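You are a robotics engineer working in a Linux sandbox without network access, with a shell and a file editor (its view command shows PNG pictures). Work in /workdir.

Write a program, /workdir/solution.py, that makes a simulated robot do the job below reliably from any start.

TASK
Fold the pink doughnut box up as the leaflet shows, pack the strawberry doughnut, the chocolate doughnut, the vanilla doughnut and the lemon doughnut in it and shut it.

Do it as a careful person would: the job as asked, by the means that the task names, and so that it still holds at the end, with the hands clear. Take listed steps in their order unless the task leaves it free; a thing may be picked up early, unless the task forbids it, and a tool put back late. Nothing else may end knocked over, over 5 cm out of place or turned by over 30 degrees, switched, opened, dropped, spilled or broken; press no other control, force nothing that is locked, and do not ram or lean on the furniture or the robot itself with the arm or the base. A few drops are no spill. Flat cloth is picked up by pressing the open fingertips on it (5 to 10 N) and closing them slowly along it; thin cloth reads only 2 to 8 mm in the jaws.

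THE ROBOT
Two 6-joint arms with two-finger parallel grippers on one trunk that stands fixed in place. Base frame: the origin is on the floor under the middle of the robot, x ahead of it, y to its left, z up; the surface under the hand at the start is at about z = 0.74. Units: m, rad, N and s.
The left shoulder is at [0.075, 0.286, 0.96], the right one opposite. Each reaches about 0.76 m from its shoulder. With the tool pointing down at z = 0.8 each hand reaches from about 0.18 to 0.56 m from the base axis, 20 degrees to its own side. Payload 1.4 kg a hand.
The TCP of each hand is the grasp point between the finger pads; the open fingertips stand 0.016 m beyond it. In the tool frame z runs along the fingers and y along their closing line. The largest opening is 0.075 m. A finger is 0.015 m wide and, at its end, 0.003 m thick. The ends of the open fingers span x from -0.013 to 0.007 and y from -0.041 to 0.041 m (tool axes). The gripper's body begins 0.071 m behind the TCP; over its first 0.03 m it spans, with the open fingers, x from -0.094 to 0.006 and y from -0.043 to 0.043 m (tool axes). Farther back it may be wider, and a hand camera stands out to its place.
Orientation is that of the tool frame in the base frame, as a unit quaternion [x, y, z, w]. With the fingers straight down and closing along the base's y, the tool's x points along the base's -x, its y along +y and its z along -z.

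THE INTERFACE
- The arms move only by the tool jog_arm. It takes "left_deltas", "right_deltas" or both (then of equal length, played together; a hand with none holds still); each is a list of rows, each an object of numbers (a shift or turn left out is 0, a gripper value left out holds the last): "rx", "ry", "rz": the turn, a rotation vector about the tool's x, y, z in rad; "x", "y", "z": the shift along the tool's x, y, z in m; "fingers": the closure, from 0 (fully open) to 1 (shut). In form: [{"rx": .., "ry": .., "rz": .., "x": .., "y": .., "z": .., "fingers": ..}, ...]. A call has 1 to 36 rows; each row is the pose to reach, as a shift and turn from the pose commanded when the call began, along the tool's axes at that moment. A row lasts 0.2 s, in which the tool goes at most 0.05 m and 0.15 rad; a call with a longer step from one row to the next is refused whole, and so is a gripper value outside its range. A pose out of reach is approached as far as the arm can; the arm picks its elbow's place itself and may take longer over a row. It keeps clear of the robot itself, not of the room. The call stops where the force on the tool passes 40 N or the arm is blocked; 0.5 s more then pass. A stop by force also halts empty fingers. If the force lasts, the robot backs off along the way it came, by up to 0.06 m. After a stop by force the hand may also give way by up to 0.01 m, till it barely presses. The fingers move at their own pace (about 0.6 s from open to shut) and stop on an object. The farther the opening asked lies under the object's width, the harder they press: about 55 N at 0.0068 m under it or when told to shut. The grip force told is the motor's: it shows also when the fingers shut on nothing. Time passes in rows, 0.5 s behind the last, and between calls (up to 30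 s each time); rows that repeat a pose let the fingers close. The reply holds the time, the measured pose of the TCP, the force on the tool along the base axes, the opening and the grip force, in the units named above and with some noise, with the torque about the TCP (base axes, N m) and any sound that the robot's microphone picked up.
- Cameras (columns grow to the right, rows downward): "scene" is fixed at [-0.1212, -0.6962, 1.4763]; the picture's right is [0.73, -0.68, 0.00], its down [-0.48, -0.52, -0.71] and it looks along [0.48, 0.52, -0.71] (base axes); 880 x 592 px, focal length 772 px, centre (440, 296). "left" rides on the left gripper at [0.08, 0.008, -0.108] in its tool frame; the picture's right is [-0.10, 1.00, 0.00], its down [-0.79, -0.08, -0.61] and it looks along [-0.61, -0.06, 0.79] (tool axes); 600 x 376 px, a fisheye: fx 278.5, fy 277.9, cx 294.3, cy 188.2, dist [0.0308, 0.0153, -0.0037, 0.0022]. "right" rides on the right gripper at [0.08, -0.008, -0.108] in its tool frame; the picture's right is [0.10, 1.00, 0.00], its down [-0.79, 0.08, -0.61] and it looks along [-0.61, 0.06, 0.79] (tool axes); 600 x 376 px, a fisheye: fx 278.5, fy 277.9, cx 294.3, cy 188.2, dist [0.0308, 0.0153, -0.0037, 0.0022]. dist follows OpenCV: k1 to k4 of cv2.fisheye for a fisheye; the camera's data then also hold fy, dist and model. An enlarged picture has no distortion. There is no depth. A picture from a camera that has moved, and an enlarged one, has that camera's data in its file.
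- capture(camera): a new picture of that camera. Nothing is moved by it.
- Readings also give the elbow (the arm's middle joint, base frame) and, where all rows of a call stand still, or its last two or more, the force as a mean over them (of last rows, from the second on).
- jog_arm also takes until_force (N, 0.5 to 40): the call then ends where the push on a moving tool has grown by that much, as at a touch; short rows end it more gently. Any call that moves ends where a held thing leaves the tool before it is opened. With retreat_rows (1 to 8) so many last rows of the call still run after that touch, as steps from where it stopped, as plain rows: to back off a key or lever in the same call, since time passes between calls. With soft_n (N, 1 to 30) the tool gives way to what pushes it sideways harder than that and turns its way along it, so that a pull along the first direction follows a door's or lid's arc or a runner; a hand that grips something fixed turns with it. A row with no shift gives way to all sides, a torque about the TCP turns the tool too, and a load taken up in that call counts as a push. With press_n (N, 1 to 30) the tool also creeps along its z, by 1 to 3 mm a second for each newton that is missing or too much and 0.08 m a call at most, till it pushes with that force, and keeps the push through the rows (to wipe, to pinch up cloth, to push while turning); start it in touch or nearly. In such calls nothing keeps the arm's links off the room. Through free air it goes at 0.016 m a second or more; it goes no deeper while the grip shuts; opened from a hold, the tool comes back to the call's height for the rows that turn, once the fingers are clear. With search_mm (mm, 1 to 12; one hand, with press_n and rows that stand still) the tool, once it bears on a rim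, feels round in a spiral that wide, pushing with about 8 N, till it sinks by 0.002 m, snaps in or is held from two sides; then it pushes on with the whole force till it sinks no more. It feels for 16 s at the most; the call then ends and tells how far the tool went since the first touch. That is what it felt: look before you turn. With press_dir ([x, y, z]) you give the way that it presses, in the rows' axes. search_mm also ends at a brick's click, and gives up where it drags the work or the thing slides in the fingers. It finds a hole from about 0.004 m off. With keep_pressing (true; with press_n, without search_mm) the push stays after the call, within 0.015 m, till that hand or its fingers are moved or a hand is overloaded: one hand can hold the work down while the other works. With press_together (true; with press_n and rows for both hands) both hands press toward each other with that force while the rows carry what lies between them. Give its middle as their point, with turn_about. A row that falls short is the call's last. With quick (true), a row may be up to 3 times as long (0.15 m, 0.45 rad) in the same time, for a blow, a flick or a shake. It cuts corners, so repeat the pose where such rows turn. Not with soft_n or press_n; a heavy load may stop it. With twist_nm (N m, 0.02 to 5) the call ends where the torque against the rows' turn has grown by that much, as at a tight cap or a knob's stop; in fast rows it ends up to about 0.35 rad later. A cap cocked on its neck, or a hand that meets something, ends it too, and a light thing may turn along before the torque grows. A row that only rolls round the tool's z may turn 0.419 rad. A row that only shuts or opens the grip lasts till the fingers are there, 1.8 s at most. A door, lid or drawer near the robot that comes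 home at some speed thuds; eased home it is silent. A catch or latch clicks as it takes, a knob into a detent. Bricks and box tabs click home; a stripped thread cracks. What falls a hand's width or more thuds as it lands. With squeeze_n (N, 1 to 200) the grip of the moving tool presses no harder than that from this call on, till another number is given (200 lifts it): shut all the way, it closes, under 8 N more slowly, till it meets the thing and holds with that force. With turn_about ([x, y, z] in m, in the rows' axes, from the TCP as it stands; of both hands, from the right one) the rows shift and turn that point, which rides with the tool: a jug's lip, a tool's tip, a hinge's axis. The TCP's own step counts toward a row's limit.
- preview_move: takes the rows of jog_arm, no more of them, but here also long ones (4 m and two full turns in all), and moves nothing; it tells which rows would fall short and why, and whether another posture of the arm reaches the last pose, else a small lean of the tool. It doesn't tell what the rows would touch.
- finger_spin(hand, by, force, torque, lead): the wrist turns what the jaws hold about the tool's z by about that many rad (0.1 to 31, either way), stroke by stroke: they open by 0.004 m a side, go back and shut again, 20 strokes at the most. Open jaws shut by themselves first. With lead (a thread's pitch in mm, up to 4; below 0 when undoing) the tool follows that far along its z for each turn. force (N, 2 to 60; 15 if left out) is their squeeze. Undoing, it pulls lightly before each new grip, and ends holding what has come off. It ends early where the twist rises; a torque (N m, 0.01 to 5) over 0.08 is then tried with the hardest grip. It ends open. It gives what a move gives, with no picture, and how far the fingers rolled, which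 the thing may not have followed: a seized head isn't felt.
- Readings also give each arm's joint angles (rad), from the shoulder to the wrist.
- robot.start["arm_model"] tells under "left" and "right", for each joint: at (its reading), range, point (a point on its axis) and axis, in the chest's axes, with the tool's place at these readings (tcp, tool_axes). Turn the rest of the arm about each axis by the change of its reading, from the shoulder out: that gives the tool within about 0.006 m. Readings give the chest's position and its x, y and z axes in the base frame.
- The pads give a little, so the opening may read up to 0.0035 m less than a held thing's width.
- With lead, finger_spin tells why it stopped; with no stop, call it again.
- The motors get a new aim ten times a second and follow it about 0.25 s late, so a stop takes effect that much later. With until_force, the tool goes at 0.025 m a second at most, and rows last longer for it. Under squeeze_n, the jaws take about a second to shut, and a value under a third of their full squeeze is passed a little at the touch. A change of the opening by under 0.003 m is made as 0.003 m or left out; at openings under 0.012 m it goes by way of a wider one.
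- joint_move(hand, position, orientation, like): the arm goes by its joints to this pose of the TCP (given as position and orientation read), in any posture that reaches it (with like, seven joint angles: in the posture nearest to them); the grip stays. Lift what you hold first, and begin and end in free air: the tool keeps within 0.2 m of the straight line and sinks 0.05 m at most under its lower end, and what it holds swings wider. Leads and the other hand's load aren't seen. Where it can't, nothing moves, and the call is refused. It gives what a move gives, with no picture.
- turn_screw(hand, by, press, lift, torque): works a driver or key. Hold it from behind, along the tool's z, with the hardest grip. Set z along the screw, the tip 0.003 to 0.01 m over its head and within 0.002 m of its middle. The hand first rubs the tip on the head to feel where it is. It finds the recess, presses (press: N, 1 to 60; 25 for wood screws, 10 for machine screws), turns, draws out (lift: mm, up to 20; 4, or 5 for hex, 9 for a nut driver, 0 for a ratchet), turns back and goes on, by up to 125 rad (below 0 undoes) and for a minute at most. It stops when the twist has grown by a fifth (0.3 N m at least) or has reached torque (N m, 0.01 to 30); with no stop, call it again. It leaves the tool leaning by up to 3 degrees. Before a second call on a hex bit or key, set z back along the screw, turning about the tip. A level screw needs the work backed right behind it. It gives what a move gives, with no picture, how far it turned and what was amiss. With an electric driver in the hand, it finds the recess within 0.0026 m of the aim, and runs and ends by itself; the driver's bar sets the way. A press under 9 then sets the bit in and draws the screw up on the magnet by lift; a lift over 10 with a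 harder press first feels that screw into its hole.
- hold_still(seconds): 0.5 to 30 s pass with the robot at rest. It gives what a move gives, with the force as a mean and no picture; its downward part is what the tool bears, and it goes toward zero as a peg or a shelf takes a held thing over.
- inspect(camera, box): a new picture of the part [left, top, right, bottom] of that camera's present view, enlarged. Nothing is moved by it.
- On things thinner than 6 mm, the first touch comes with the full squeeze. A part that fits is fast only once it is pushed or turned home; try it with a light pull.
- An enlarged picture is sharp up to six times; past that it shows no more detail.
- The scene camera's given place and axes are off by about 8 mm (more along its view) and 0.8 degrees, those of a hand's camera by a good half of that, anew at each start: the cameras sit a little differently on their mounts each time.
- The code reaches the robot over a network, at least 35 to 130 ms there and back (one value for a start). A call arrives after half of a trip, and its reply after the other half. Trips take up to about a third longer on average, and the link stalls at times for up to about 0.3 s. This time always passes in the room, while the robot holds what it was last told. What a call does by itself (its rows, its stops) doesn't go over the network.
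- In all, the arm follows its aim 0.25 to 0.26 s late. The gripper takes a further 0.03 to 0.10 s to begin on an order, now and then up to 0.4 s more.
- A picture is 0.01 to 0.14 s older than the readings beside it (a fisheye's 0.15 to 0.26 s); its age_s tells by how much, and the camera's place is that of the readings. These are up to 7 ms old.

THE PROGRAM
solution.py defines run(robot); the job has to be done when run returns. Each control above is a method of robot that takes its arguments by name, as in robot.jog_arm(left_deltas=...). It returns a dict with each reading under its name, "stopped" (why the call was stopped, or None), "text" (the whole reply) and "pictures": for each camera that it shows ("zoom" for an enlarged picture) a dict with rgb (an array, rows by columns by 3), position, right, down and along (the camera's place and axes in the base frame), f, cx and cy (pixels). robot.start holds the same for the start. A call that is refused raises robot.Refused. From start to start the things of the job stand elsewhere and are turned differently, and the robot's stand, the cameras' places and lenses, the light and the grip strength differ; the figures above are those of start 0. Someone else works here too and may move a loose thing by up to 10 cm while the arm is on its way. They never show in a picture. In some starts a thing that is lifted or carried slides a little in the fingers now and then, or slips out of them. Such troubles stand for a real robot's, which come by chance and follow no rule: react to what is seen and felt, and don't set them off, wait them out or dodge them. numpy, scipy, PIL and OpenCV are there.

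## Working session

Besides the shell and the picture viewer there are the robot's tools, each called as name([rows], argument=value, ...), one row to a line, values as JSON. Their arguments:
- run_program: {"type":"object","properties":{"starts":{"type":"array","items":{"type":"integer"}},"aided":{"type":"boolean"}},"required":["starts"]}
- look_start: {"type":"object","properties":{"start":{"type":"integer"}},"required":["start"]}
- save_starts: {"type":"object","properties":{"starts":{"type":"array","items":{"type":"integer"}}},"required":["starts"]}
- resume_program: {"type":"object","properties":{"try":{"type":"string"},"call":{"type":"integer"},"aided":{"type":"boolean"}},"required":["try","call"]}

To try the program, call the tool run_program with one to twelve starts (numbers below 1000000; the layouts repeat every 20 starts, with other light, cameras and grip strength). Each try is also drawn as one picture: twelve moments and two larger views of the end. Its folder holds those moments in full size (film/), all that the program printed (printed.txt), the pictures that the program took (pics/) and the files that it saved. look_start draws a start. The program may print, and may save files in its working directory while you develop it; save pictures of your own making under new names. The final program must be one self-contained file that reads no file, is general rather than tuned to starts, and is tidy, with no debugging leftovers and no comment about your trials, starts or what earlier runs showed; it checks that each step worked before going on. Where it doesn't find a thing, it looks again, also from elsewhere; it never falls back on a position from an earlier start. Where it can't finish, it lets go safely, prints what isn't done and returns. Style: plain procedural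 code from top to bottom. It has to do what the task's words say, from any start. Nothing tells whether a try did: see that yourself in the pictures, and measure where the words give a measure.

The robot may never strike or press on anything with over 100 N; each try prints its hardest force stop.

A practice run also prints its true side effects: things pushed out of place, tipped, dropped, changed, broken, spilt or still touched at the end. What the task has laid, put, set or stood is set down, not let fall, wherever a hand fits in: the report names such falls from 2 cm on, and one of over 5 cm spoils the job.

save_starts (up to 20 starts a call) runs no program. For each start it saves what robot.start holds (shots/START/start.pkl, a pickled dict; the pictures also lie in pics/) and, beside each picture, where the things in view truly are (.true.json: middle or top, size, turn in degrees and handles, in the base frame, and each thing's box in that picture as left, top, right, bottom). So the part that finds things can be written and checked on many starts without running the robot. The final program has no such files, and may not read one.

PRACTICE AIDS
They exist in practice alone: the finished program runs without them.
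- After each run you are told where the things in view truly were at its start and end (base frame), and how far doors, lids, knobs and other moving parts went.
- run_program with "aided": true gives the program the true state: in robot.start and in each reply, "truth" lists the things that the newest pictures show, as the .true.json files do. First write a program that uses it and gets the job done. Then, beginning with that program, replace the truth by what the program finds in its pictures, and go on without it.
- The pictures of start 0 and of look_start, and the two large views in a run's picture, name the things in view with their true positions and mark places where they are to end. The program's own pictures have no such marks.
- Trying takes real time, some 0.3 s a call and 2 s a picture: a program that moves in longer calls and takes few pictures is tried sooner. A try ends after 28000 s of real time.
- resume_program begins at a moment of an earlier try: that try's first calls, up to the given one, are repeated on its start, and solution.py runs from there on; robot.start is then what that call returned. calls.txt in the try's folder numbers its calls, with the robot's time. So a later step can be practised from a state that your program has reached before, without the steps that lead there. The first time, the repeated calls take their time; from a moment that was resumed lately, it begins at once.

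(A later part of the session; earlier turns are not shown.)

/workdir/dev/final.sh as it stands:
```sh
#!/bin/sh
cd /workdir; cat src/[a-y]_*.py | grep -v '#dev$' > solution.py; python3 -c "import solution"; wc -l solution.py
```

View /workdir/runs/073_start17/film.png

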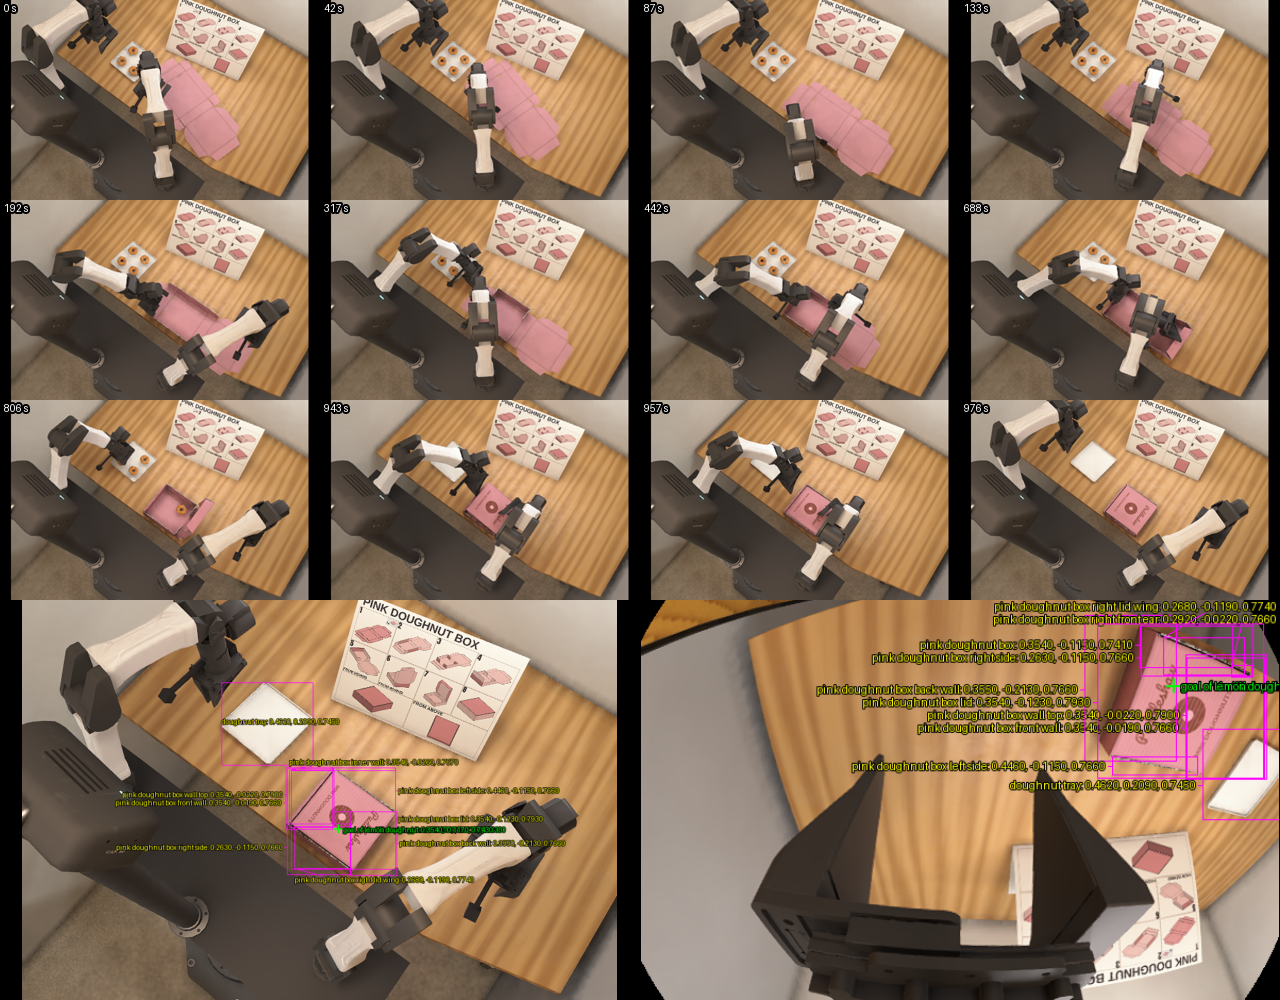

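```bash
cd /workdir && cp -r src src_1615 && dev/final.sh && cat src/y_run.py src/k_shut.py src/e_start.py && cat dev/dbg.py | head -120
```

```text
2080 solution.py


# ---------------------------------------------------------------- the job

STEPS = (("find the blank and the tray", get_ready),
         ("fold the sides up", fold_sides),
         ("fold the ears in", fold_ears),
         ("fold and lock the front wall", fold_front),
         ("fold the back wall up", fold_back),
         ("fold the lid's wings and flap in", fold_lid_parts),
         ("stand the box ready", ready_for_packing),
         ("pack the doughnuts", pack_doughnuts),
         ("shut the lid", shut_lid))


def clear_hands(S):
    """Let go of whatever is held, and take both hands up and aside."""
    for hand in HANDS[::-1]:
        withdraw(S, hand, min(S["width"][hand] + 0.016, OPEN))
        park(S, hand, max(lid_top(S), 0.12))


def run(robot):
    S = new_state(robot)
    for k, (words, step) in enumerate(STEPS):
        try:
            done = step(S)
        except robot.Refused as refusal:
            done = print("Refused:", refusal)
        if not done:
            print("Not done:", "; ".join(words for words, _ in STEPS[k:]))
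            break
    clear_hands(S)


# ---------------------------------------------------------------- shutting the lid

# The angles of the back wall and of the lid while a fingertip brings the lid down, and on till its flap nearly lands.
LID_CLOSING = np.array([(48, 28), (65, 36), (82, 43), (91, 50), (92, 56), (91, 61)], float)
LID_HOVER = np.array([(90, 65), (89, 69), (88, 73), (87, 76), (87, 76)], float)
# The right hand's opening with its rear finger clear of the back wall, and with that finger as a stop for the box.
LID_JAWS, STOP_JAWS = 0.071, 0.062
# The left fingertips' y and z in mm on their way from the table up to the flap.
TO_FLAP = np.array([(104, 0), (112, 8), (122, 30), (122, 52), (117, 62)], float)


def on_lid(S, back, lid, width=LID_JAWS):
    """The right hand's foremost fingertip on the lid's outer face; the other one hangs behind the back wall."""
    F = panel_frames({"back": np.radians(back), "lid": np.radians(lid)})["lid"]
    point = apply(F, PANELS["lid"]["point"] + (0, -0.055, -CARD))
    fingers = leaning(np.interp(back + lid, (100, 165), (45, 32)), (-0.15, -1))
    return box_frame(S) @ tool_pose(point, fingers, (-1, 0.15, 0), (0, width / 2, TIP))


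def lead_lid(S, stations, most, width=LID_JAWS):
    return lead(S, "right", [on_lid(S, *station, width) for station in stations], width, most)


def at_front(S, y, z):
    """The shut left hand before the front wall (in mm)."""
    return box_frame(S) @ tool_pose((0, y / 1000, z / 1000), leaning(np.interp(z, (30, 55), (38, 27)), (0, 1)), (-1, 0, 0))


def on_flap(S, direction, flap):
    """The shut left fingertips on the flap's outer face, with the lid in this direction."""
    F = panel_frames(dict(zip(("back", "lid", "flap"), np.radians((86, direction - 86, flap)))))["flap"]
    return at_front(S, *1000 * apply(F, PANELS["flap"]["point"] + (0, -0.028, -CARD))[1:])


def press_lid(S, back, lid, *forces):
    """Press on the lid with these forces; tells how high the pressing fingertip then is."""
    follow(S, "right", [on_lid(S, back, lid)] * len(forces), LID_JAWS, [-force * UP for force in forces])
    return apply(true_tool(S, "right"), (0, LID_JAWS / 2, TIP))[2] - TABLE


def lower_lid(S):
    """With the left hand as a stop for the box, push the back wall up and the lid most of the way down."""
    if not (travel(S, "left", at_front(S, 116, 75), 0.0) and view_lid(S, "back")):
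        return False
    box_may_have_moved(S, 0.003)
    first = on_lid(S, degrees_of(S, "back") - 12, degrees_of(S, "lid") - 5)
    if not (look(S, "left") and hold_down(S, "left", at_front(S, *TO_FLAP[0]), 0.0, 15)
            and travel(S, "right", shifted(first, -0.09 * box_frame(S)[:3, 1]), LID_JAWS, height=lid_top(S))
            and glide(S, "right", first, rest=0) and lead_lid(S, halved(LID_CLOSING), 6)):
        return False
    S["x"][BOX_AT:BOX_AT + 2] += 0.005 * box_frame(S)[:2, 1]
    return follow(S, "left", [at_front(S, *station) for station in TO_FLAP], rest=2)


def see_lid(S, back, lid):
    """Measure the held lid, which stands at about these angles, from before the box."""
    for name, degrees, doubt in (("back", back, 1.5), ("lid", lid, 4), ("flap", degrees_of(S, "flap"), 3)):
        expect_crease(S, name, degrees, doubt)
    box_may_have_moved(S, 0.004)
    seen = look(S, "left", "lid")
    compare(S, 'lid flap back')  #dev
    return seen and lid_direction(S) > 135


def tuck_flap(S, inward):
    """Bend the flap inward to this angle above the front wall, and lower it into the box; tells if it went in."""
    if not (see_lid(S, 85, 67) and lead_lid(S, LID_HOVER, 7) and see_lid(S, 86, 74)
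            and lead_lid(S, LID_HOVER[[-1, -1]], 7, STOP_JAWS) and see_lid(S, 86, 75)):
        return False
    start = min(lid_direction(S), 166)
    poses = [on_flap(S, start, flap) for flap in np.r_[np.linspace(70, inward, 6), inward]]
    glide(S, "left", on_flap(S, start, 45), rest=0)
    glide(S, "left", on_flap(S, start, 60))
    lead(S, "left", poses, 0.0, most=6)
    angles(S, 'tucked', SHUT); print(tip(S, 'right', (0, STOP_JAWS / 2, TIP)), tip(S, 'right', (0, -STOP_JAWS / 2, TIP)), S['push']['right'], tip(S, 'left'), S['push']['left']); take(S, 'left'); snap(S, (0, 0, 0.05), 0.15)  #dev
    steps = np.r_[np.linspace(0, 1, 7), 1, 1, 1]
    ways = {"left": [on_flap(S, start + share * (169 - start), inward - 5 * share) for share in steps],
            "right": [on_lid(S, 86, 77 + 10 * share, STOP_JAWS) for share in steps]}
    pushes = {"left": [S["push"]["left"]] * len(steps), "right": S["push"]["right"] - np.outer(np.arange(len(steps)), UP)}
    play(S, {hand: aims_for(S, hand, ways[hand], pushes[hand]) for hand in HANDS})
    angles(S, 'lowered', SHUT); print(tip(S, 'right', (0, STOP_JAWS / 2, TIP)), tip(S, 'left'))  #dev
    press_lid(S, 88, 86, 9)
    follow(S, "left", [at_front(S, *station) for station in ((88, 59), (98, 61), (115, 62))], rest=2)
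    sank = press_lid(S, 89, 90, 9, 11, 11) < 0.056
    angles(S, 'in %s' % sank, SHUT); print(tip(S, 'right', (0, LID_JAWS / 2, TIP)), tip(S, 'left'))  #dev
    if not sank:
        lead_lid(S, np.r_[LID_HOVER[::-1], LID_CLOSING[-1:]], 3)
    return sank


def lid_is_shut(S):
    """Take the hands off the box, and look whether its lid stays down."""
    withdraw(S, "right", distance=0.09)
    wait(S, 3)
    for y, z in ((150, 110), (170, 150)):
        travel(S, "left", at_front(S, y, z), height=0.07)
        box_may_have_moved(S, 0.006)
        guesses, picture = [], take(S, "left")
        for back, lid in ((88, 90), (86, 80), (80, 65), (65, 58), (52, 52), (45, 35)):
            expect_crease(S, "back", back, 3 if back > 80 else 8)
            expect_crease(S, "lid", lid, 8)
            guesses.append((S["x"].copy(), S["P"].copy()))
        seen = share_found(best_fit(S, "left", picture, guesses)) > 0.55
        compare(S, 'shut? lid flap back')  #dev
        if seen:
            return lid_direction(S) > 174
    return False


def shut_lid(S):
    """Shut the lid with its wings and flap inside the box."""
    for _ in range(3):
        if lower_lid(S) and any(tuck_flap(S, inward) for inward in (108, 116, 124)):
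            press_lid(S, 92, 90, 13, 16, 16)
            wait(S, CREASE_TIME)
            angles(S, 'down', SHUT)  #dev
        if lid_is_shut(S):
            return True
    return False


# ---------------------------------------------------------------- getting to know the place

def find_blank(S):
    """Find the flat blank with any camera, then tie the other cameras to it."""
    pictures = S["robot"].start["pictures"]
    for first in ("right", "scene", "left"):
        x, P = S["x"].copy(), S["P"].copy()
        for k, (value, doubt) in enumerate(zip(search_box(S, first, pictures[first], 0.22, 0.8), (0.02, 0.02, 0.08))):
            expect(S, BOX_AT + k, value, doubt)
        if share_found(fit_box(S, first, pictures[first], 28), least=150) > 0.7:
            for camera in [camera for camera in pictures if camera != first]:
                look(S, camera, picture=pictures[camera], reach=40)
            return True
        S["x"], S["P"] = x, P
    return False


def park(S, hand, height=0.2):
    """Put a hand aside, high over its own part of the table."""
    point = (0.34, 0.24, TABLE + 0.24) if hand == "left" else (0.34, -0.44, TABLE + 0.27)
    return travel(S, hand, tool_pose(point, -UP, (-1, 0, 0)), height=height)


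def view_pose(S, hand, point):
    """A frame from which the hand's camera looks down on a point of the table, or None."""
    for lean, ahead in product((0, 15, 30, 42), (-0.035, 0.0, 0.035, -0.08)):
        fingers = leaning(lean, (0, ARM_BASE[hand][1] - point[1] + 1e-6))
        T = tool_pose((point[0] + ahead, point[1], TABLE + 0.17), fingers, (-1, 0, 0))
        if at_ease(S, hand, T):
            return T
    return None


def look_down(S, hand, point, height=0.17):
    """Bring the open hand over a point of the table and take a picture; None if it can't get there."""
    T = view_pose(S, hand, point)
    return take(S, hand) if T is not None and travel(S, hand, T, OPEN, height) else None


def find_tray(S):
    """Note the tray's corners, from the start's pictures or else from above."""
    for camera in ("left", "scene"):
        S["tray"] = see_tray(S, camera, S["robot"].start["pictures"][camera])
        if S["tray"] is not None:
            return True
    for point in ((0.35, 0.15), (0.45, 0.2), (0.33, 0.3), (0.42, 0.05)):
        picture = look_down(S, "left", point)
        S["tray"] = picture and see_tray(S, "left", picture)
        if S["tray"] is not None:
            return True
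    return False


def calibrate_arm(S, hand, middle):
    """Learn an arm's errors from pictures of the blank, taken in various postures around a point of the table."""
    s = 1 if hand == "left" else -1
    views = (((0, 60, 140), 20, (0, 1), (-1, 0)), ((-30, 60, 100), 30, (-1, 1), (0, 1)),
             ((20, 40, 90), 30, (0.3, 1), (0.7, 1)), ((-40, 40, 85), 25, (-1, 0.5), (-1, -0.2)))
    measured = set()
    for k, ((x, y, z), lean, toward, front) in enumerate(views):
        T = tool_pose(np.r_[middle, TABLE] + np.array([x, s * y, z]) / 1000,
                      leaning(lean, (toward[0], s * toward[1])), (front[0], s * front[1], 0))
        width = OPEN if k < 2 or (k == 2 and OPEN not in measured) else 0.0
        if at_ease(S, hand, T) and travel(S, hand, T, width):
            look(S, hand, reach=28)
            if width not in measured and fit_fingertips(S, hand):
                measured.add(width)
            compare(S, 'cal %s %d %s' % (hand, k, measured))  #dev


def get_ready(S):
    """Find the blank and the tray, and learn the right arm's errors."""
    if not (find_blank(S) and find_tray(S) and park(S, "left")):
        return False
    calibrate_arm(S, "right", np.clip(S["x"][BOX_AT:BOX_AT + 2], (0.33, -0.32), (0.42, -0.12)))
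    return True


# ---- dev helpers
import pickle
np.set_printoptions(precision=1, suppress=True, linewidth=200)
def keep(S, name='S'):
    print('ALERTS', ALERTS)
    pickle.dump({k: v for k, v in S.items() if k not in ('robot', 'reply', 'dbg', 'dbg2')}, open(name + '.pkl', 'wb'))
def truth(S, r=None):
    r = r or S['robot'].capture(camera='scene')
    d = {}
    for t in r.get('truth', []):
        n = t['name'].replace('pink doughnut box', '').strip() or 'box'
        n = n.replace('right', 'near').replace('left', 'far').replace(' wall', '').replace('wall ', '').replace('lid ', '')
        d[n] = t
    return d
def tell(S, label='', r=None):
    d = truth(S, r)
    b = d.get('box')
    print('%.0f' % S['reply']['time'], label, {k: v['now'] for k, v in d.items() if abs(v.get('now', 0)) > 0.5},
          (b['centre'], round((b['yaw'] + 360) % 360 - 180, 1), b['tilt']) if b else '')
    return d
def snap(S, point=(0, 0, 0.03), half=0.13):
    c = S.setdefault('scene0', {k: v for k, v in S['robot'].start['pictures']['scene'].items() if k != 'rgb'}) if 'scene0' not in S else S['scene0']
    P = apply(inverse(camera_frame(c)), apply(box_frame(S), point)); u, v = project(c, P); h = c['f'] * half / P[2]
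    return S['robot'].inspect(camera='scene', box=[int(max(0, u - 1.486 * h)), int(max(0, v - h)), int(min(880, u + 1.486 * h)), int(min(592, v + h))])
def tip(S, hand, spot=(0, 0, TIP)):
    return 1000 * apply(inverse(box_frame(S)) @ true_tool(S, hand), spot)
def BP(S, point, fingers, front, spot=(0.0, 0.0, TIP)):
    return box_frame(S) @ tool_pose(np.array(point) / 1000, fingers, front, spot)
def lean(degrees, toward):
    """finger direction when the hand's top leans toward this horizontal direction"""
    a = np.radians(degrees)
    return -np.cos(a) * UP - np.sin(a) * unit(np.r_[toward, 0.0])
def init_truth(S):
    t = truth(S, S['robot'].start)['box']
    for k, (v, s) in enumerate(zip((*t['centre'][:2], np.radians((t['yaw'] + 360) % 360 - 180)), (0.01, 0.01, 0.03))):
        expect(S, BOX_AT + k, v, s)
PARK = {'left': np.array([-0.3, 0.1, 1.5, 1.4, 0, 0]), 'right': np.array([-0.3, 0.1, 1.5, 1.4, 0, 0])}
def calibrate(S):
    for h in HANDS:
        print(h, share_found(fit_box(S, h, S['robot'].start['pictures'][h], 40)))
    print('scene', share_found(fit_box(S, 'scene', S['robot'].start['pictures']['scene'], 28)))
    for h, s in (('left', 1), ('right', -1)):
        o = 'left' if h == 'right' else 'right'
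        swing_arms(S, {o: PARK[o]})
        for k, (p, f, x) in enumerate((((0, 60 * s, 130), lean(20, (0, s)), (-1, 0, 0)), ((-30, 60 * s, 90), lean(30, (-1, s)), (0, s, 0)), ((20, 40 * s, 80), lean(30, (.3, s)), (.7, s, 0)), ((-60, 40 * s, 70), lean(25, (-1, s * .5)), (-1, -.2 * s, 0)))):
            q, room = backward(h, BP(S, p, f, x))
            if room < 0.05:
                print('no reach', h, k); continue
            swing_arms(S, {h: q}, {h: 0.075 if k < 3 else 0.0}); learn_friction(S, h)
            before = tip(S, h)
            print(h, k, 'miss', before - p, '%.2f' % share_found(fit_box(S, h, take(S, h), 28)), tip(S, h) - before, fit_fingertips(S, h) if k in (1, 3) else '')
        print(arm_errors(S, h)[:12] * 1000, S['drag'][h] * [[1000], [1]])
    print(S['x'][BOX_AT:BOX_AT + 3] * 1000)
def load(robot, path):
    S = pickle.load(open('/workdir/runs/' + path, 'rb')); S['robot'] = robot; S['reply'] = robot.start
    if len(S['x']) < CREASE_AT + len(CREASES):
        at = [30] * 6 + [60] * 6; S['x'] = np.insert(S['x'], at, 0); S['P'] = np.insert(np.insert(S['P'], at, 0, 0), at, 0, 1); S['P'] += np.diag((np.diag(S['P']) == 0) * 1e-9)
    S.setdefault('push', {h: np.zeros(3) for h in HANDS}); S.setdefault('astray', set()); S.setdefault('clicks', 0); S.setdefault('wood', {}); S.setdefault('carrying', False); S.setdefault('aimed width', dict(S['width']))
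    return S
def cal2(S):
    S['scene0'] = {k: v for k, v in S['robot'].start['pictures']['scene'].items() if k != 'rgb'}
    calibrate(S)
LOG = []; ALERTS = []
_note = note_readings
def note_readings(S, reply):
    _note(S, reply)
    if 'short' in reply.get('text', ''): print('TEXT', [l[:5] + l[52:170] for l in reply['text'].split('\n') if 'short' in l]); ALERTS.append('%.0f short' % reply['time'])
    if reply.get('stopped'): ALERTS.append('%.0f %s' % (reply['time'], reply['stopped'][:70]))
    if len(S['aim']) == 2:
        LOG.append({'reply': {k: v for k, v in reply.items() if k not in ('pictures', 'text')}, **{k: {h: np.copy(S[k][h]) for h in HANDS} for k in ('aim', 'q', 'way', 'push')}, 'x': S['x'].copy()})
        pickle.dump(LOG, open('log.pkl', 'wb'))
def wrench(S, h):
    q = S['q'][h]; T, points, axes = arm_chain(h, q)
    J = np.c_[np.cross(axes, apply(T, (0, 0, TIP)) - points), axes]
    return np.linalg.solve(J, STIFFNESS * (S['aim'][h] - q))
def swing_arms(S, goals, widths=None):
    for h, q in goals.items(): travel(S, h, forward(h, q), widths and widths[h])
def trace(S, label, name=None, hand='right'):
    d = truth(S, S['reply']); b = d.get('box'); out = ['%.0f' % S['reply']['time'], label]
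    if name:
        w = S['width'][hand]; T = inverse(crease_frame(S, name)) @ true_tool(S, hand)
        out += ['w %.1f' % (w * 1000), S['reply'][hand + '_gripper_force'], 1000 * apply(T, (0, 0, TIP)), S['reply'][hand + '_wrist_force'], d[name]['now'] if name in d else '?']
    if b: out += [1000 * (np.array(b['centre'][:2]) - S['x'][BOX_AT:BOX_AT + 2]), '%.0f' % ((b['yaw'] + 360) % 360 - 180 - np.degrees(S['x'][BOX_AT + 2]))]
    print(*out)
def compare(S, label=''):
    d = truth(S, S['reply']); b = d.get('box')
    print('%.0f' % S['reply']['time'], label, S.get('share'), ' '.join('%s %.0f/%.0f' % (k, degrees_of(S, k), v['now']) for k, v in d.items() if k in CREASES and (abs(v['now'] - degrees_of(S, k)) > 2.5 or k in label)),
          S['x'][BOX_AT:BOX_AT + 2] * 1000, '%.1f' % np.degrees(S['x'][BOX_AT + 2]), (b['centre'][:2], (b['yaw'] + 360) % 360 - 180) if b else '')
def _blob():
    B = [(0.082, 0, -0.113, 0.026), (0.05, 0, -0.12, 0.014), (0.02, 0, -0.12, 0.014)]
    B += [(x, y, -0.09, 0.02) for x in (-0.075, -0.044, -0.013) for y in (-0.04, -0.013, 0.013, 0.04)]
    B += [(-0.044, 0, z, 0.036) for z in (-0.12, -0.145, -0.17, -0.195)]
    return np.array(B)
BLOB = _blob()
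def spheres(hand, q, w):
    T, points, axes = arm_chain(hand, q)
    F = [(x, s * (w / 2 + r), z, r) for s in (1, -1) for z, r, xs in ((0.013, 0.002, (0.003, -0.011)), (0.0, 0.003, (0.002, -0.012, -0.024)), (-0.015, 0.005, (0, -0.018, -0.036)), (-0.035, 0.008, (-0.003, -0.027, -0.052)), (-0.055, 0.012, (-0.007, -0.037, -0.067))) for x in xs]
    B = np.r_[BLOB, F]
    arm = [np.r_[a + t * (b - a), r] for a, b, r in zip(points[1:4], points[2:5], (0.066, 0.056, 0.042)) for t in np.linspace(0, 1, 8)]
    return np.r_[np.c_[apply(T, B[:, :3]), B[:, 3]], arm]
def clearance(qs, ws):
    A, B = (spheres(h, qs[h], ws[h]) for h in HANDS)
    D = np.linalg.norm(A[:, None, :3] - B[None, :, :3], axis=2) - A[:, None, 3] - B[None, :, 3]
    return D.min(), np.unravel_index(D.argmin(), D.shape)
_play = play
def play(S, aims, widths=None, **options):
    n = max(len(r) for r in aims.values())
    c = min(clearance({h: (aims[h][min(k, len(aims[h]) - 1)] if h in aims else S['q'][h]) + arm_errors(S, h)[:6] for h in HANDS}, S['width']) for k in range(n))
    if c[0] < 0.005: print('CLEARANCE %.0f' % (1000 * c[0]), [int(i) for i in c[1]])
    return _play(S, aims, widths, **options)
def ftrace(S, label):
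    d = truth(S); b = d.get('box'); T = inverse(box_frame(S)) @ true_tool(S, 'left'); w = S['width']['left']
    tips = sorted([1000 * apply(T, (0.005, k * w / 2, TIP))[1:] for k in (1, -1)], key=lambda p: p[0])
    print(label, *tips, S['reply']['left_gripper_force'], [round(d[k]['now']) if k in d else '?' for k in ('front', 'top', 'inner')], 1000 * (np.array(b['centre'][:2]) - S['x'][BOX_AT:BOX_AT + 2]), (b['yaw'] + 360) % 360 - 180, b['tilt'])
def load_at(robot, run):
    """state of an earlier run at the moment from which this one resumes"""
    S = load(robot, run + '/S.pkl')
    L = pickle.load(open('/workdir/runs/' + run + '/log.pkl', 'rb'))
```

```bash
cd /workdir && dev/final.sh && grep -n "truth\|compare(\|snap(\|angles(\|pickle\|print(" solution.py
```

```text
2080 solution.py
350:def crease_angles(S):
374:    return box_frame(S) @ panel_frames(crease_angles(S))[panel["parent"]] @ flat @ folded(degrees)
382:    return np.degrees(crease_angles(S)[name])
594:    expected = cast_rays(panel_frames(crease_angles(S)), V[:3, 3], apply(V, rays(picture, pixels)))[1]
603:    rim, across = visible_rim(crease_angles(S), inverse(back @ box_frame(S))[:3, 3], picture["f"])
604:    F = np.array(list(panel_frames(crease_angles(S)).values()))[RIM_PANEL[rim]]
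634:def other_angles(S, x, P, name):
658:                counts = best_fit(S, camera, picture, [guess] + list(other_angles(S, *guess, name)))
1569:    crease = apply(panel_frames(crease_angles(S))["back"], PANELS["lid"]["point"])[1:]
1605:    F = panel_frames(crease_angles(S))
1778:    for name, F in panel_frames(crease_angles(S)).items():
2076:            done = print("Refused:", refusal)
2078:            print("Not done:", "; ".join(words for words, _ in STEPS[k:]))
```

run_program(starts=[112,114,115])

```text
start 112: the program ran to its end; ended at 1002 s after 530 calls; force stops 0; side effects: none; picture: runs/074_start112/film.png
truly, at the start (base frame, m): pink doughnut box middle [0.474, -0.212, 0.741], turned 177.0 degrees; strawberry doughnut middle [0.415, 0.211, 0.755], turned 173.0 degrees; pink doughnut box inside top [0.474, -0.214, 0.743], turned 177.0 degrees; chocolate doughnut middle [0.404, 0.126, 0.755], turned -117.0 degrees; vanilla doughnut middle [0.5, 0.2, 0.754], turned -47.0 degrees; lemon doughnut middle [0.489, 0.116, 0.755], turned 23.0 degrees; pink doughnut box right front ear middle [0.366, -0.083, 0.741], turned to -0.0 degrees (shut 90.0, open 0.0); doughnut tray middle [0.452, 0.163, 0.745], turned -97.0 degrees; pink doughnut box right side middle [0.359, -0.205, 0.741], turned to 0.0 degrees (shut 90.0, open 0.0); pink doughnut box front wall middle [0.481, -0.092, 0.741], turned to -0.0 degrees (shut 90.0, open 0.0); pink doughnut box wall top middle [0.483, -0.065, 0.741], turned to 0.0 degrees (shut 90.0, open 0.0); pink doughnut box inner wall middle [0.485, -0.038, 0.741], turned to 0.0 degrees (shut 90.0, open 0.0); pink doughnut box right back ear middle [0.352, -0.325, 0.741], turned to 0.0 degrees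 (shut 90.0, open 0.0); pink doughnut box back wall middle [0.467, -0.333, 0.741], turned to 0.0 degrees (shut 90.0, open 0.0); pink doughnut box left front ear middle [0.597, -0.097, 0.741], turned to -0.0 degrees (shut 90.0, open 0.0); pink doughnut box left side middle [0.59, -0.219, 0.741], turned to 0.0 degrees (shut 90.0, open 0.0)
truly, at the end (base frame, m): pink doughnut box middle [0.352, -0.126, 0.741], turned 178.0 degrees; pink doughnut box inside top [0.352, -0.127, 0.743], turned 178.0 degrees; doughnut tray middle [0.452, 0.163, 0.745], turned -97.0 degrees; pink doughnut box back wall middle [0.348, -0.223, 0.766], turned to 87.1 degrees (shut 90.0, open 0.0); pink doughnut box wall top middle [0.356, -0.032, 0.79], turned to 77.0 degrees (shut 90.0, open 0.0); pink doughnut box right back ear middle [0.283, -0.216, 0.766], turned to 89.4 degrees (shut 90.0, open 0.0); pink doughnut box front wall middle [0.356, -0.029, 0.766], turned to 89.6 degrees (shut 90.0, open 0.0); pink doughnut box lid flap middle [0.355, -0.04, 0.779], turned to 88.9 degrees (shut 90.0, open 0.0); pink doughnut box right front ear middle [0.293, -0.03, 0.766], turned to 89.6 degrees (shut 90.0, open 0.0); pink doughnut box inner wall middle [0.355, -0.036, 0.767], turned to 101.9 degrees (shut 90.0, open 0.0); pink doughnut box lid middle [0.351, -0.133, 0.794], turned to 90.1 degrees (shut 90.0, open 0.0); pink doughnut box right lid wing middle [0.264, -0.125, 0.775], turned to 89.1 degrees (shut 90.0, open 0.0); pink doughnut box right side middle [0.26, -0.122, 0.766], turned to 89.6 degrees (shut 90.0, open 0.0); pink doughnut box left side middle [0.443, -0.129, 0.766], turned to 89.6 degrees (shut 90.0, open 0.0)
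truly, parts that move: pink doughnut box right front ear turns from 90 (shut) to 0 (open) degrees: -0 at the start, -4.1 to 154.3 on the way, 89.6 at the end; pink doughnut box right side turns from 90 (shut) to 0 (open) degrees: 0 at the start, 0 to 137.4 on the way, 89.6 at the end; pink doughnut box front wall turns from 90 (shut) to 0 (open) degrees: -0 at the start, -0.8 to 91.1 on the way, 89.6 at the end; pink doughnut box wall top turns from 90 (shut) to 0 (open) degrees: 0 at the start, -0.6 to 83.8 on the way, 77 at the end; pink doughnut box inner wall turns from 90 (shut) to 0 (open) degrees: 0 at the start, 0 to 126.5 on the way, 101.9 at the end; pink doughnut box right back ear turns from 90 (shut) to 0 (open) degrees: 0 at the start, -4.3 to 152.9 on the way, 89.4 at the end; pink doughnut box back wall turns from 90 (shut) to 0 (open) degrees: 0 at the start, -0.5 to 90.5 on the way, 87.1 at the end; pink doughnut box left front ear turns from 90 (shut) to 0 (open) degrees: -0 at the start, -13.1 to 153.6 on the way, 89.6 at the end

start 114: the program ran to its end; ended at 976 s after 501 calls; force stops 1, the hardest at 40 N; side effects: none; picture: runs/074_start114/film.png
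truly, at the start (base frame, m): pink doughnut box middle [0.433, -0.083, 0.741], turned -158.0 degrees; strawberry doughnut middle [0.417, 0.278, 0.755], turned -171.0 degrees; pink doughnut box inside top [0.433, -0.085, 0.743], turned -158.0 degrees; chocolate doughnut middle [0.429, 0.194, 0.755], turned -101.0 degrees; vanilla doughnut middle [0.501, 0.291, 0.754], turned -31.0 degrees; lemon doughnut middle [0.514, 0.207, 0.755], turned 39.0 degrees; pink doughnut box right front ear middle [0.28, -0.013, 0.741], turned to -0.0 degrees (shut 90.0, open 0.0); pink doughnut box right side middle [0.325, -0.126, 0.741], turned to 0.0 degrees (shut 90.0, open 0.0); pink doughnut box front wall middle [0.387, 0.029, 0.741], turned to -0.0 degrees (shut 90.0, open 0.0); pink doughnut box wall top middle [0.377, 0.054, 0.741], turned to -0.0 degrees (shut 90.0, open 0.0); pink doughnut box inner wall middle [0.367, 0.079, 0.741], turned to 0.0 degrees (shut 90.0, open 0.0); pink doughnut box left front ear middle [0.494, 0.074, 0.741], turned to -0.0 degrees (shut 90.0, open 0.0); pink doughnut box right back ear middle [0.371, -0.238, 0.741], turned to 0.0 degrees (shut 90.0, open 0.0); pink doughnut box left side middle [0.54, -0.04, 0.741], turned to 0.0 degrees (shut 90.0, open 0.0); pink doughnut box back wall middle [0.478, -0.195, 0.741], turned to 0.0 degrees (shut 90.0, open 0.0); doughnut tray middle [0.465, 0.242, 0.745], turned -81.0 degrees
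truly, at the end (base frame, m): pink doughnut box middle [0.358, -0.115, 0.741], turned 180.0 degrees; pink doughnut box inside top [0.358, -0.117, 0.743], turned 180.0 degrees; doughnut tray middle [0.465, 0.242, 0.745], turned -81.0 degrees; pink doughnut box wall top middle [0.359, -0.022, 0.79], turned to 78.6 degrees (shut 90.0, open 0.0); pink doughnut box front wall middle [0.359, -0.019, 0.766], turned to 89.5 degrees (shut 90.0, open 0.0); pink doughnut box lid flap middle [0.359, -0.03, 0.779], turned to 88.8 degrees (shut 90.0, open 0.0); pink doughnut box back wall middle [0.358, -0.213, 0.766], turned to 87.2 degrees (shut 90.0, open 0.0); pink doughnut box inner wall middle [0.359, -0.026, 0.767], turned to 100.4 degrees (shut 90.0, open 0.0); pink doughnut box right front ear middle [0.296, -0.022, 0.766], turned to 89.6 degrees (shut 90.0, open 0.0); pink doughnut box right back ear middle [0.293, -0.209, 0.766], turned to 89.4 degrees (shut 90.0, open 0.0); pink doughnut box lid middle [0.358, -0.123, 0.794], turned to 90.1 degrees (shut 90.0, open 0.0); pink doughnut box right lid wing middle [0.271, -0.118, 0.775], turned to 90.6 degrees (shut 90.0, open 0.0); pink doughnut box right side middle [0.266, -0.115, 0.766], turned to 89.5 degrees (shut 90.0, open 0.0); pink doughnut box left side middle [0.45, -0.116, 0.766], turned to 89.5 degrees (shut 90.0, open 0.0)
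truly, parts that move: pink doughnut box right front ear turns from 90 (shut) to 0 (open) degrees: -0 at the start, -3.8 to 153.6 on the way, 89.6 at the end; pink doughnut box right side turns from 90 (shut) to 0 (open) degrees: 0 at the start, 0 to 137.1 on the way, 89.5 at the end; pink doughnut box front wall turns from 90 (shut) to 0 (open) degrees: -0 at the start, -2 to 92.4 on the way, 89.5 at the end; pink doughnut box wall top turns from 90 (shut) to 0 (open) degrees: -0 at the start, -1.1 to 83.3 on the way, 78.6 at the end; pink doughnut box inner wall turns from 90 (shut) to 0 (open) degrees: 0 at the start, 0 to 123.2 on the way, 100.4 at the end; pink doughnut box left front ear turns from 90 (shut) to 0 (open) degrees: -0 at the start, -13.6 to 154 on the way, 89.6 at the end; pink doughnut box right back ear turns from 90 (shut) to 0 (open) degrees: 0 at the start, -3.9 to 153.5 on the way, 89.4 at the end; pink doughnut box left side turns from 90 (shut) to 0 (open) degrees: 0 at the start, 0 to 142.5 on the way, 89.5 at the end

start 115: the program ran to its end; ended at 955 s after 515 calls; force stops 2, the hardest at 55 N; side effects: none; picture: runs/074_start115/film.png
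truly, at the start (base frame, m): pink doughnut box middle [0.303, -0.067, 0.741], turned 160.0 degrees; strawberry doughnut middle [0.249, 0.295, 0.755], turned 175.0 degrees; pink doughnut box inside top [0.302, -0.069, 0.743], turned 160.0 degrees; chocolate doughnut middle [0.24, 0.21, 0.755], turned -115.0 degrees; vanilla doughnut middle [0.334, 0.287, 0.754], turned -45.0 degrees; lemon doughnut middle [0.326, 0.202, 0.755], turned 25.0 degrees; doughnut tray middle [0.287, 0.248, 0.745], turned -95.0 degrees; pink doughnut box right side middle [0.194, -0.028, 0.741], turned to 0.0 degrees (shut 90.0, open 0.0); pink doughnut box front wall middle [0.344, 0.047, 0.741], turned to -0.0 degrees (shut 90.0, open 0.0); pink doughnut box right front ear middle [0.235, 0.087, 0.741], turned to -0.0 degrees (shut 90.0, open 0.0); pink doughnut box wall top middle [0.353, 0.072, 0.741], turned to 0.0 degrees (shut 90.0, open 0.0); pink doughnut box back wall middle [0.262, -0.181, 0.741], turned to 0.0 degrees (shut 90.0, open 0.0); pink doughnut box inner wall middle [0.362, 0.098, 0.741], turned to 0.0 degrees (shut 90.0, open 0.0); pink doughnut box left side middle [0.412, -0.106, 0.741], turned to 0.0 degrees (shut 90.0, open 0.0); pink doughnut box right back ear middle [0.154, -0.141, 0.741], turned to 0.0 degrees (shut 90.0, open 0.0); pink doughnut box left front ear middle [0.453, 0.009, 0.741], turned to -0.0 degrees (shut 90.0, open 0.0)
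truly, at the end (base frame, m): pink doughnut box middle [0.357, -0.114, 0.741], turned 179.0 degrees; pink doughnut box inside top [0.357, -0.116, 0.743], turned 179.0 degrees; doughnut tray middle [0.287, 0.248, 0.745], turned -95.0 degrees; pink doughnut box wall top middle [0.358, -0.021, 0.79], turned to 82.7 degrees (shut 90.0, open 0.0); pink doughnut box lid flap middle [0.358, -0.029, 0.787], turned to 90.0 degrees (shut 90.0, open 0.0); pink doughnut box front wall middle [0.359, -0.017, 0.766], turned to 89.4 degrees (shut 90.0, open 0.0); pink doughnut box back wall middle [0.356, -0.212, 0.766], turned to 86.9 degrees (shut 90.0, open 0.0); pink doughnut box inner wall middle [0.358, -0.025, 0.767], turned to 96.4 degrees (shut 90.0, open 0.0); pink doughnut box right front ear middle [0.296, -0.02, 0.766], turned to 89.6 degrees (shut 90.0, open 0.0); pink doughnut box right back ear middle [0.292, -0.207, 0.766], turned to 89.4 degrees (shut 90.0, open 0.0); pink doughnut box lid middle [0.357, -0.122, 0.798], turned to 87.7 degrees (shut 90.0, open 0.0); doughnut box leaflet middle [0.602, -0.012, 0.873], turned -79.0 degrees; pink doughnut box right lid wing middle [0.271, -0.116, 0.78], turned to 91.0 degrees (shut 90.0, open 0.0); pink doughnut box right side middle [0.266, -0.113, 0.766], turned to 89.6 degrees (shut 90.0, open 0.0); pink doughnut box left side middle [0.449, -0.115, 0.766], turned to 89.6 degrees (shut 90.0, open 0.0)
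truly, parts that move: pink doughnut box right side turns from 90 (shut) to 0 (open) degrees: 0 at the start, 0 to 136 on the way, 89.6 at the end; pink doughnut box front wall turns from 90 (shut) to 0 (open) degrees: -0 at the start, -2.5 to 91.6 on the way, 89.4 at the end; pink doughnut box right front ear turns from 90 (shut) to 0 (open) degrees: -0 at the start, -2.2 to 153.9 on the way, 89.6 at the end; pink doughnut box wall top turns from 90 (shut) to 0 (open) degrees: 0 at the start, -0.4 to 89.1 on the way, 82.7 at the end; pink doughnut box back wall turns from 90 (shut) to 0 (open) degrees: 0 at the start, -0.5 to 90.5 on the way, 86.9 at the end; pink doughnut box inner wall turns from 90 (shut) to 0 (open) degrees: 0 at the start, 0 to 124.1 on the way, 96.4 at the end; pink doughnut box left side turns from 90 (shut) to 0 (open) degrees: 0 at the start, 0 to 142.6 on the way, 89.6 at the end; pink doughnut box right back ear turns from 90 (shut) to 0 (open) degrees: 0 at the start, -2.3 to 153.5 on the way, 89.4 at the end
```

View /workdir/runs/074_start115/film.png

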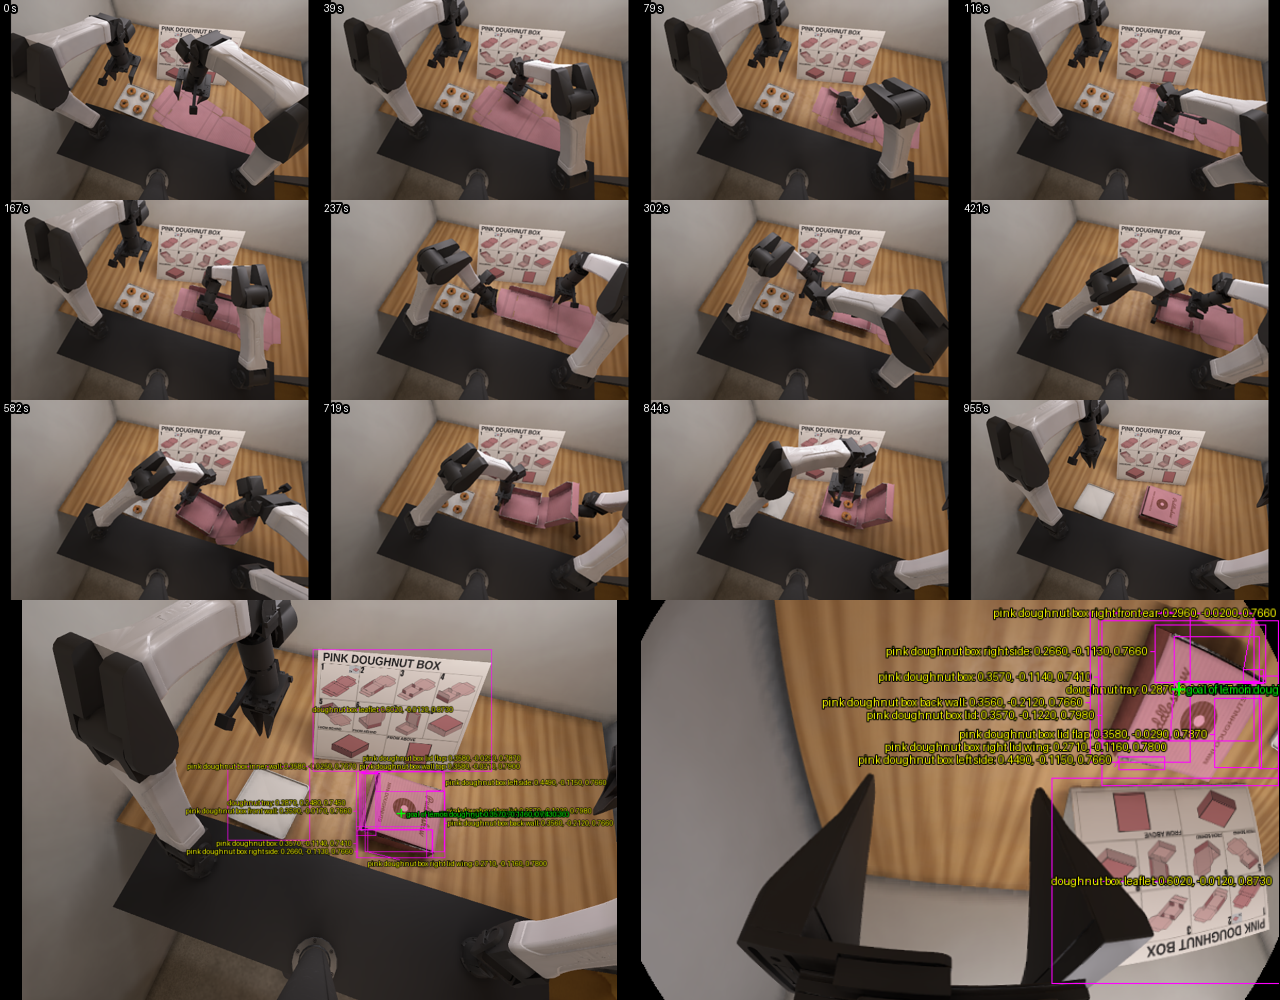

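```bash
cd /workdir; for s in 112 114 115; do echo == $s; cat runs/074_start$s/printed.txt; ls runs/074_start$s; grep -n -i "stop\|click\|thud\|crack" runs/074_start$s/calls.txt | cut -c1-200 | head -20; done; tail -45 runs/074_start115/calls.txt | cut -c1-160
```

```text
== 112
calls.txt
film
film.png
pics
printed.txt
solution.py
== 114
calls.txt
film
film.png
pics
printed.txt
solution.py
== 115
calls.txt
film
film.png
pics
printed.txt
solution.py
470 895.0 s jog_arm
471 895.7 s jog_arm
472 896.5 s jog_arm
473 897.2 s jog_arm
474 898.0 s jog_arm
475 898.8 s jog_arm
476 899.5 s jog_arm
477 900.3 s jog_arm
478 901.0 s jog_arm
479 901.8 s jog_arm
480 902.6 s jog_arm
481 905.0 s jog_arm
482 905.0 s capture
483 911.1 s jog_arm
484 912.0 s jog_arm
485 912.7 s jog_arm
486 913.5 s jog_arm
487 914.3 s jog_arm
488 914.3 s capture
489 915.7 s jog_arm
490 916.5 s jog_arm
491 916.5 s capture
492 917.7 s jog_arm
493 918.8 s jog_arm
494 919.6 s jog_arm
495 920.4 s jog_arm
496 921.2 s jog_arm
497 922.0 s jog_arm
498 922.7 s jog_arm
499 923.5 s jog_arm
500 924.2 s jog_arm
501 926.8 s jog_arm
502 927.8 s jog_arm
503 929.3 s jog_arm
504 930.7 s jog_arm
505 932.0 s jog_arm
506 937.6 s hold_still
507 939.5 s jog_arm
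508 943.1 s hold_still
509 944.8 s jog_arm
510 944.9 s capture
511 948.5 s jog_arm
512 951.0 s jog_arm
513 952.8 s jog_arm
514 955.1 s jog_arm
```

```bash
cd /workdir && ls runs/074_start115/film runs/074_start115/pics | tail -30; python3 - <<'E'
from PIL import Image
import glob
ims=[]
for s in (112,114,115):
    p=sorted(glob.glob(f'runs/074_start{s}/pics/*left.png'))[-1]
    ims.append(Image.open(p).convert('RGB'))
    f=sorted(glob.glob(f'runs/074_start{s}/film/*'))
    print(p,f[-3:])
W=Image.new('RGB',(1200,752))
for k,i in enumerate(ims): W.paste(i,((k%2)*600,(k//2)*376))
W.save('m.png')
E
```

```text
480_left.json
480_left.png
482_left.json
482_left.png
484_left.json
484_left.png
491_left.json
491_left.png
498_left.json
498_left.png
500_left.json
500_left.png
502_left.json
502_left.png
509_left.json
509_left.png
515_left.json
515_left.png
519_right.json
519_right.png
520_left.json
520_left.png
537_left.json
537_left.png
543_left.json
543_left.png
546_left.json
546_left.png
566_left.json
566_left.png
runs/074_start112/pics/583_left.png ['runs/074_start112/film/09_757s.png', 'runs/074_start112/film/10_887s.png', 'runs/074_start112/film/11_1002s.png']
runs/074_start114/pics/551_left.png ['runs/074_start114/film/09_740s.png', 'runs/074_start114/film/10_868s.png', 'runs/074_start114/film/11_976s.png']
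runs/074_start115/pics/566_left.png ['runs/074_start115/film/09_719s.png', 'runs/074_start115/film/10_844s.png', 'runs/074_start115/film/11_955s.png']
```

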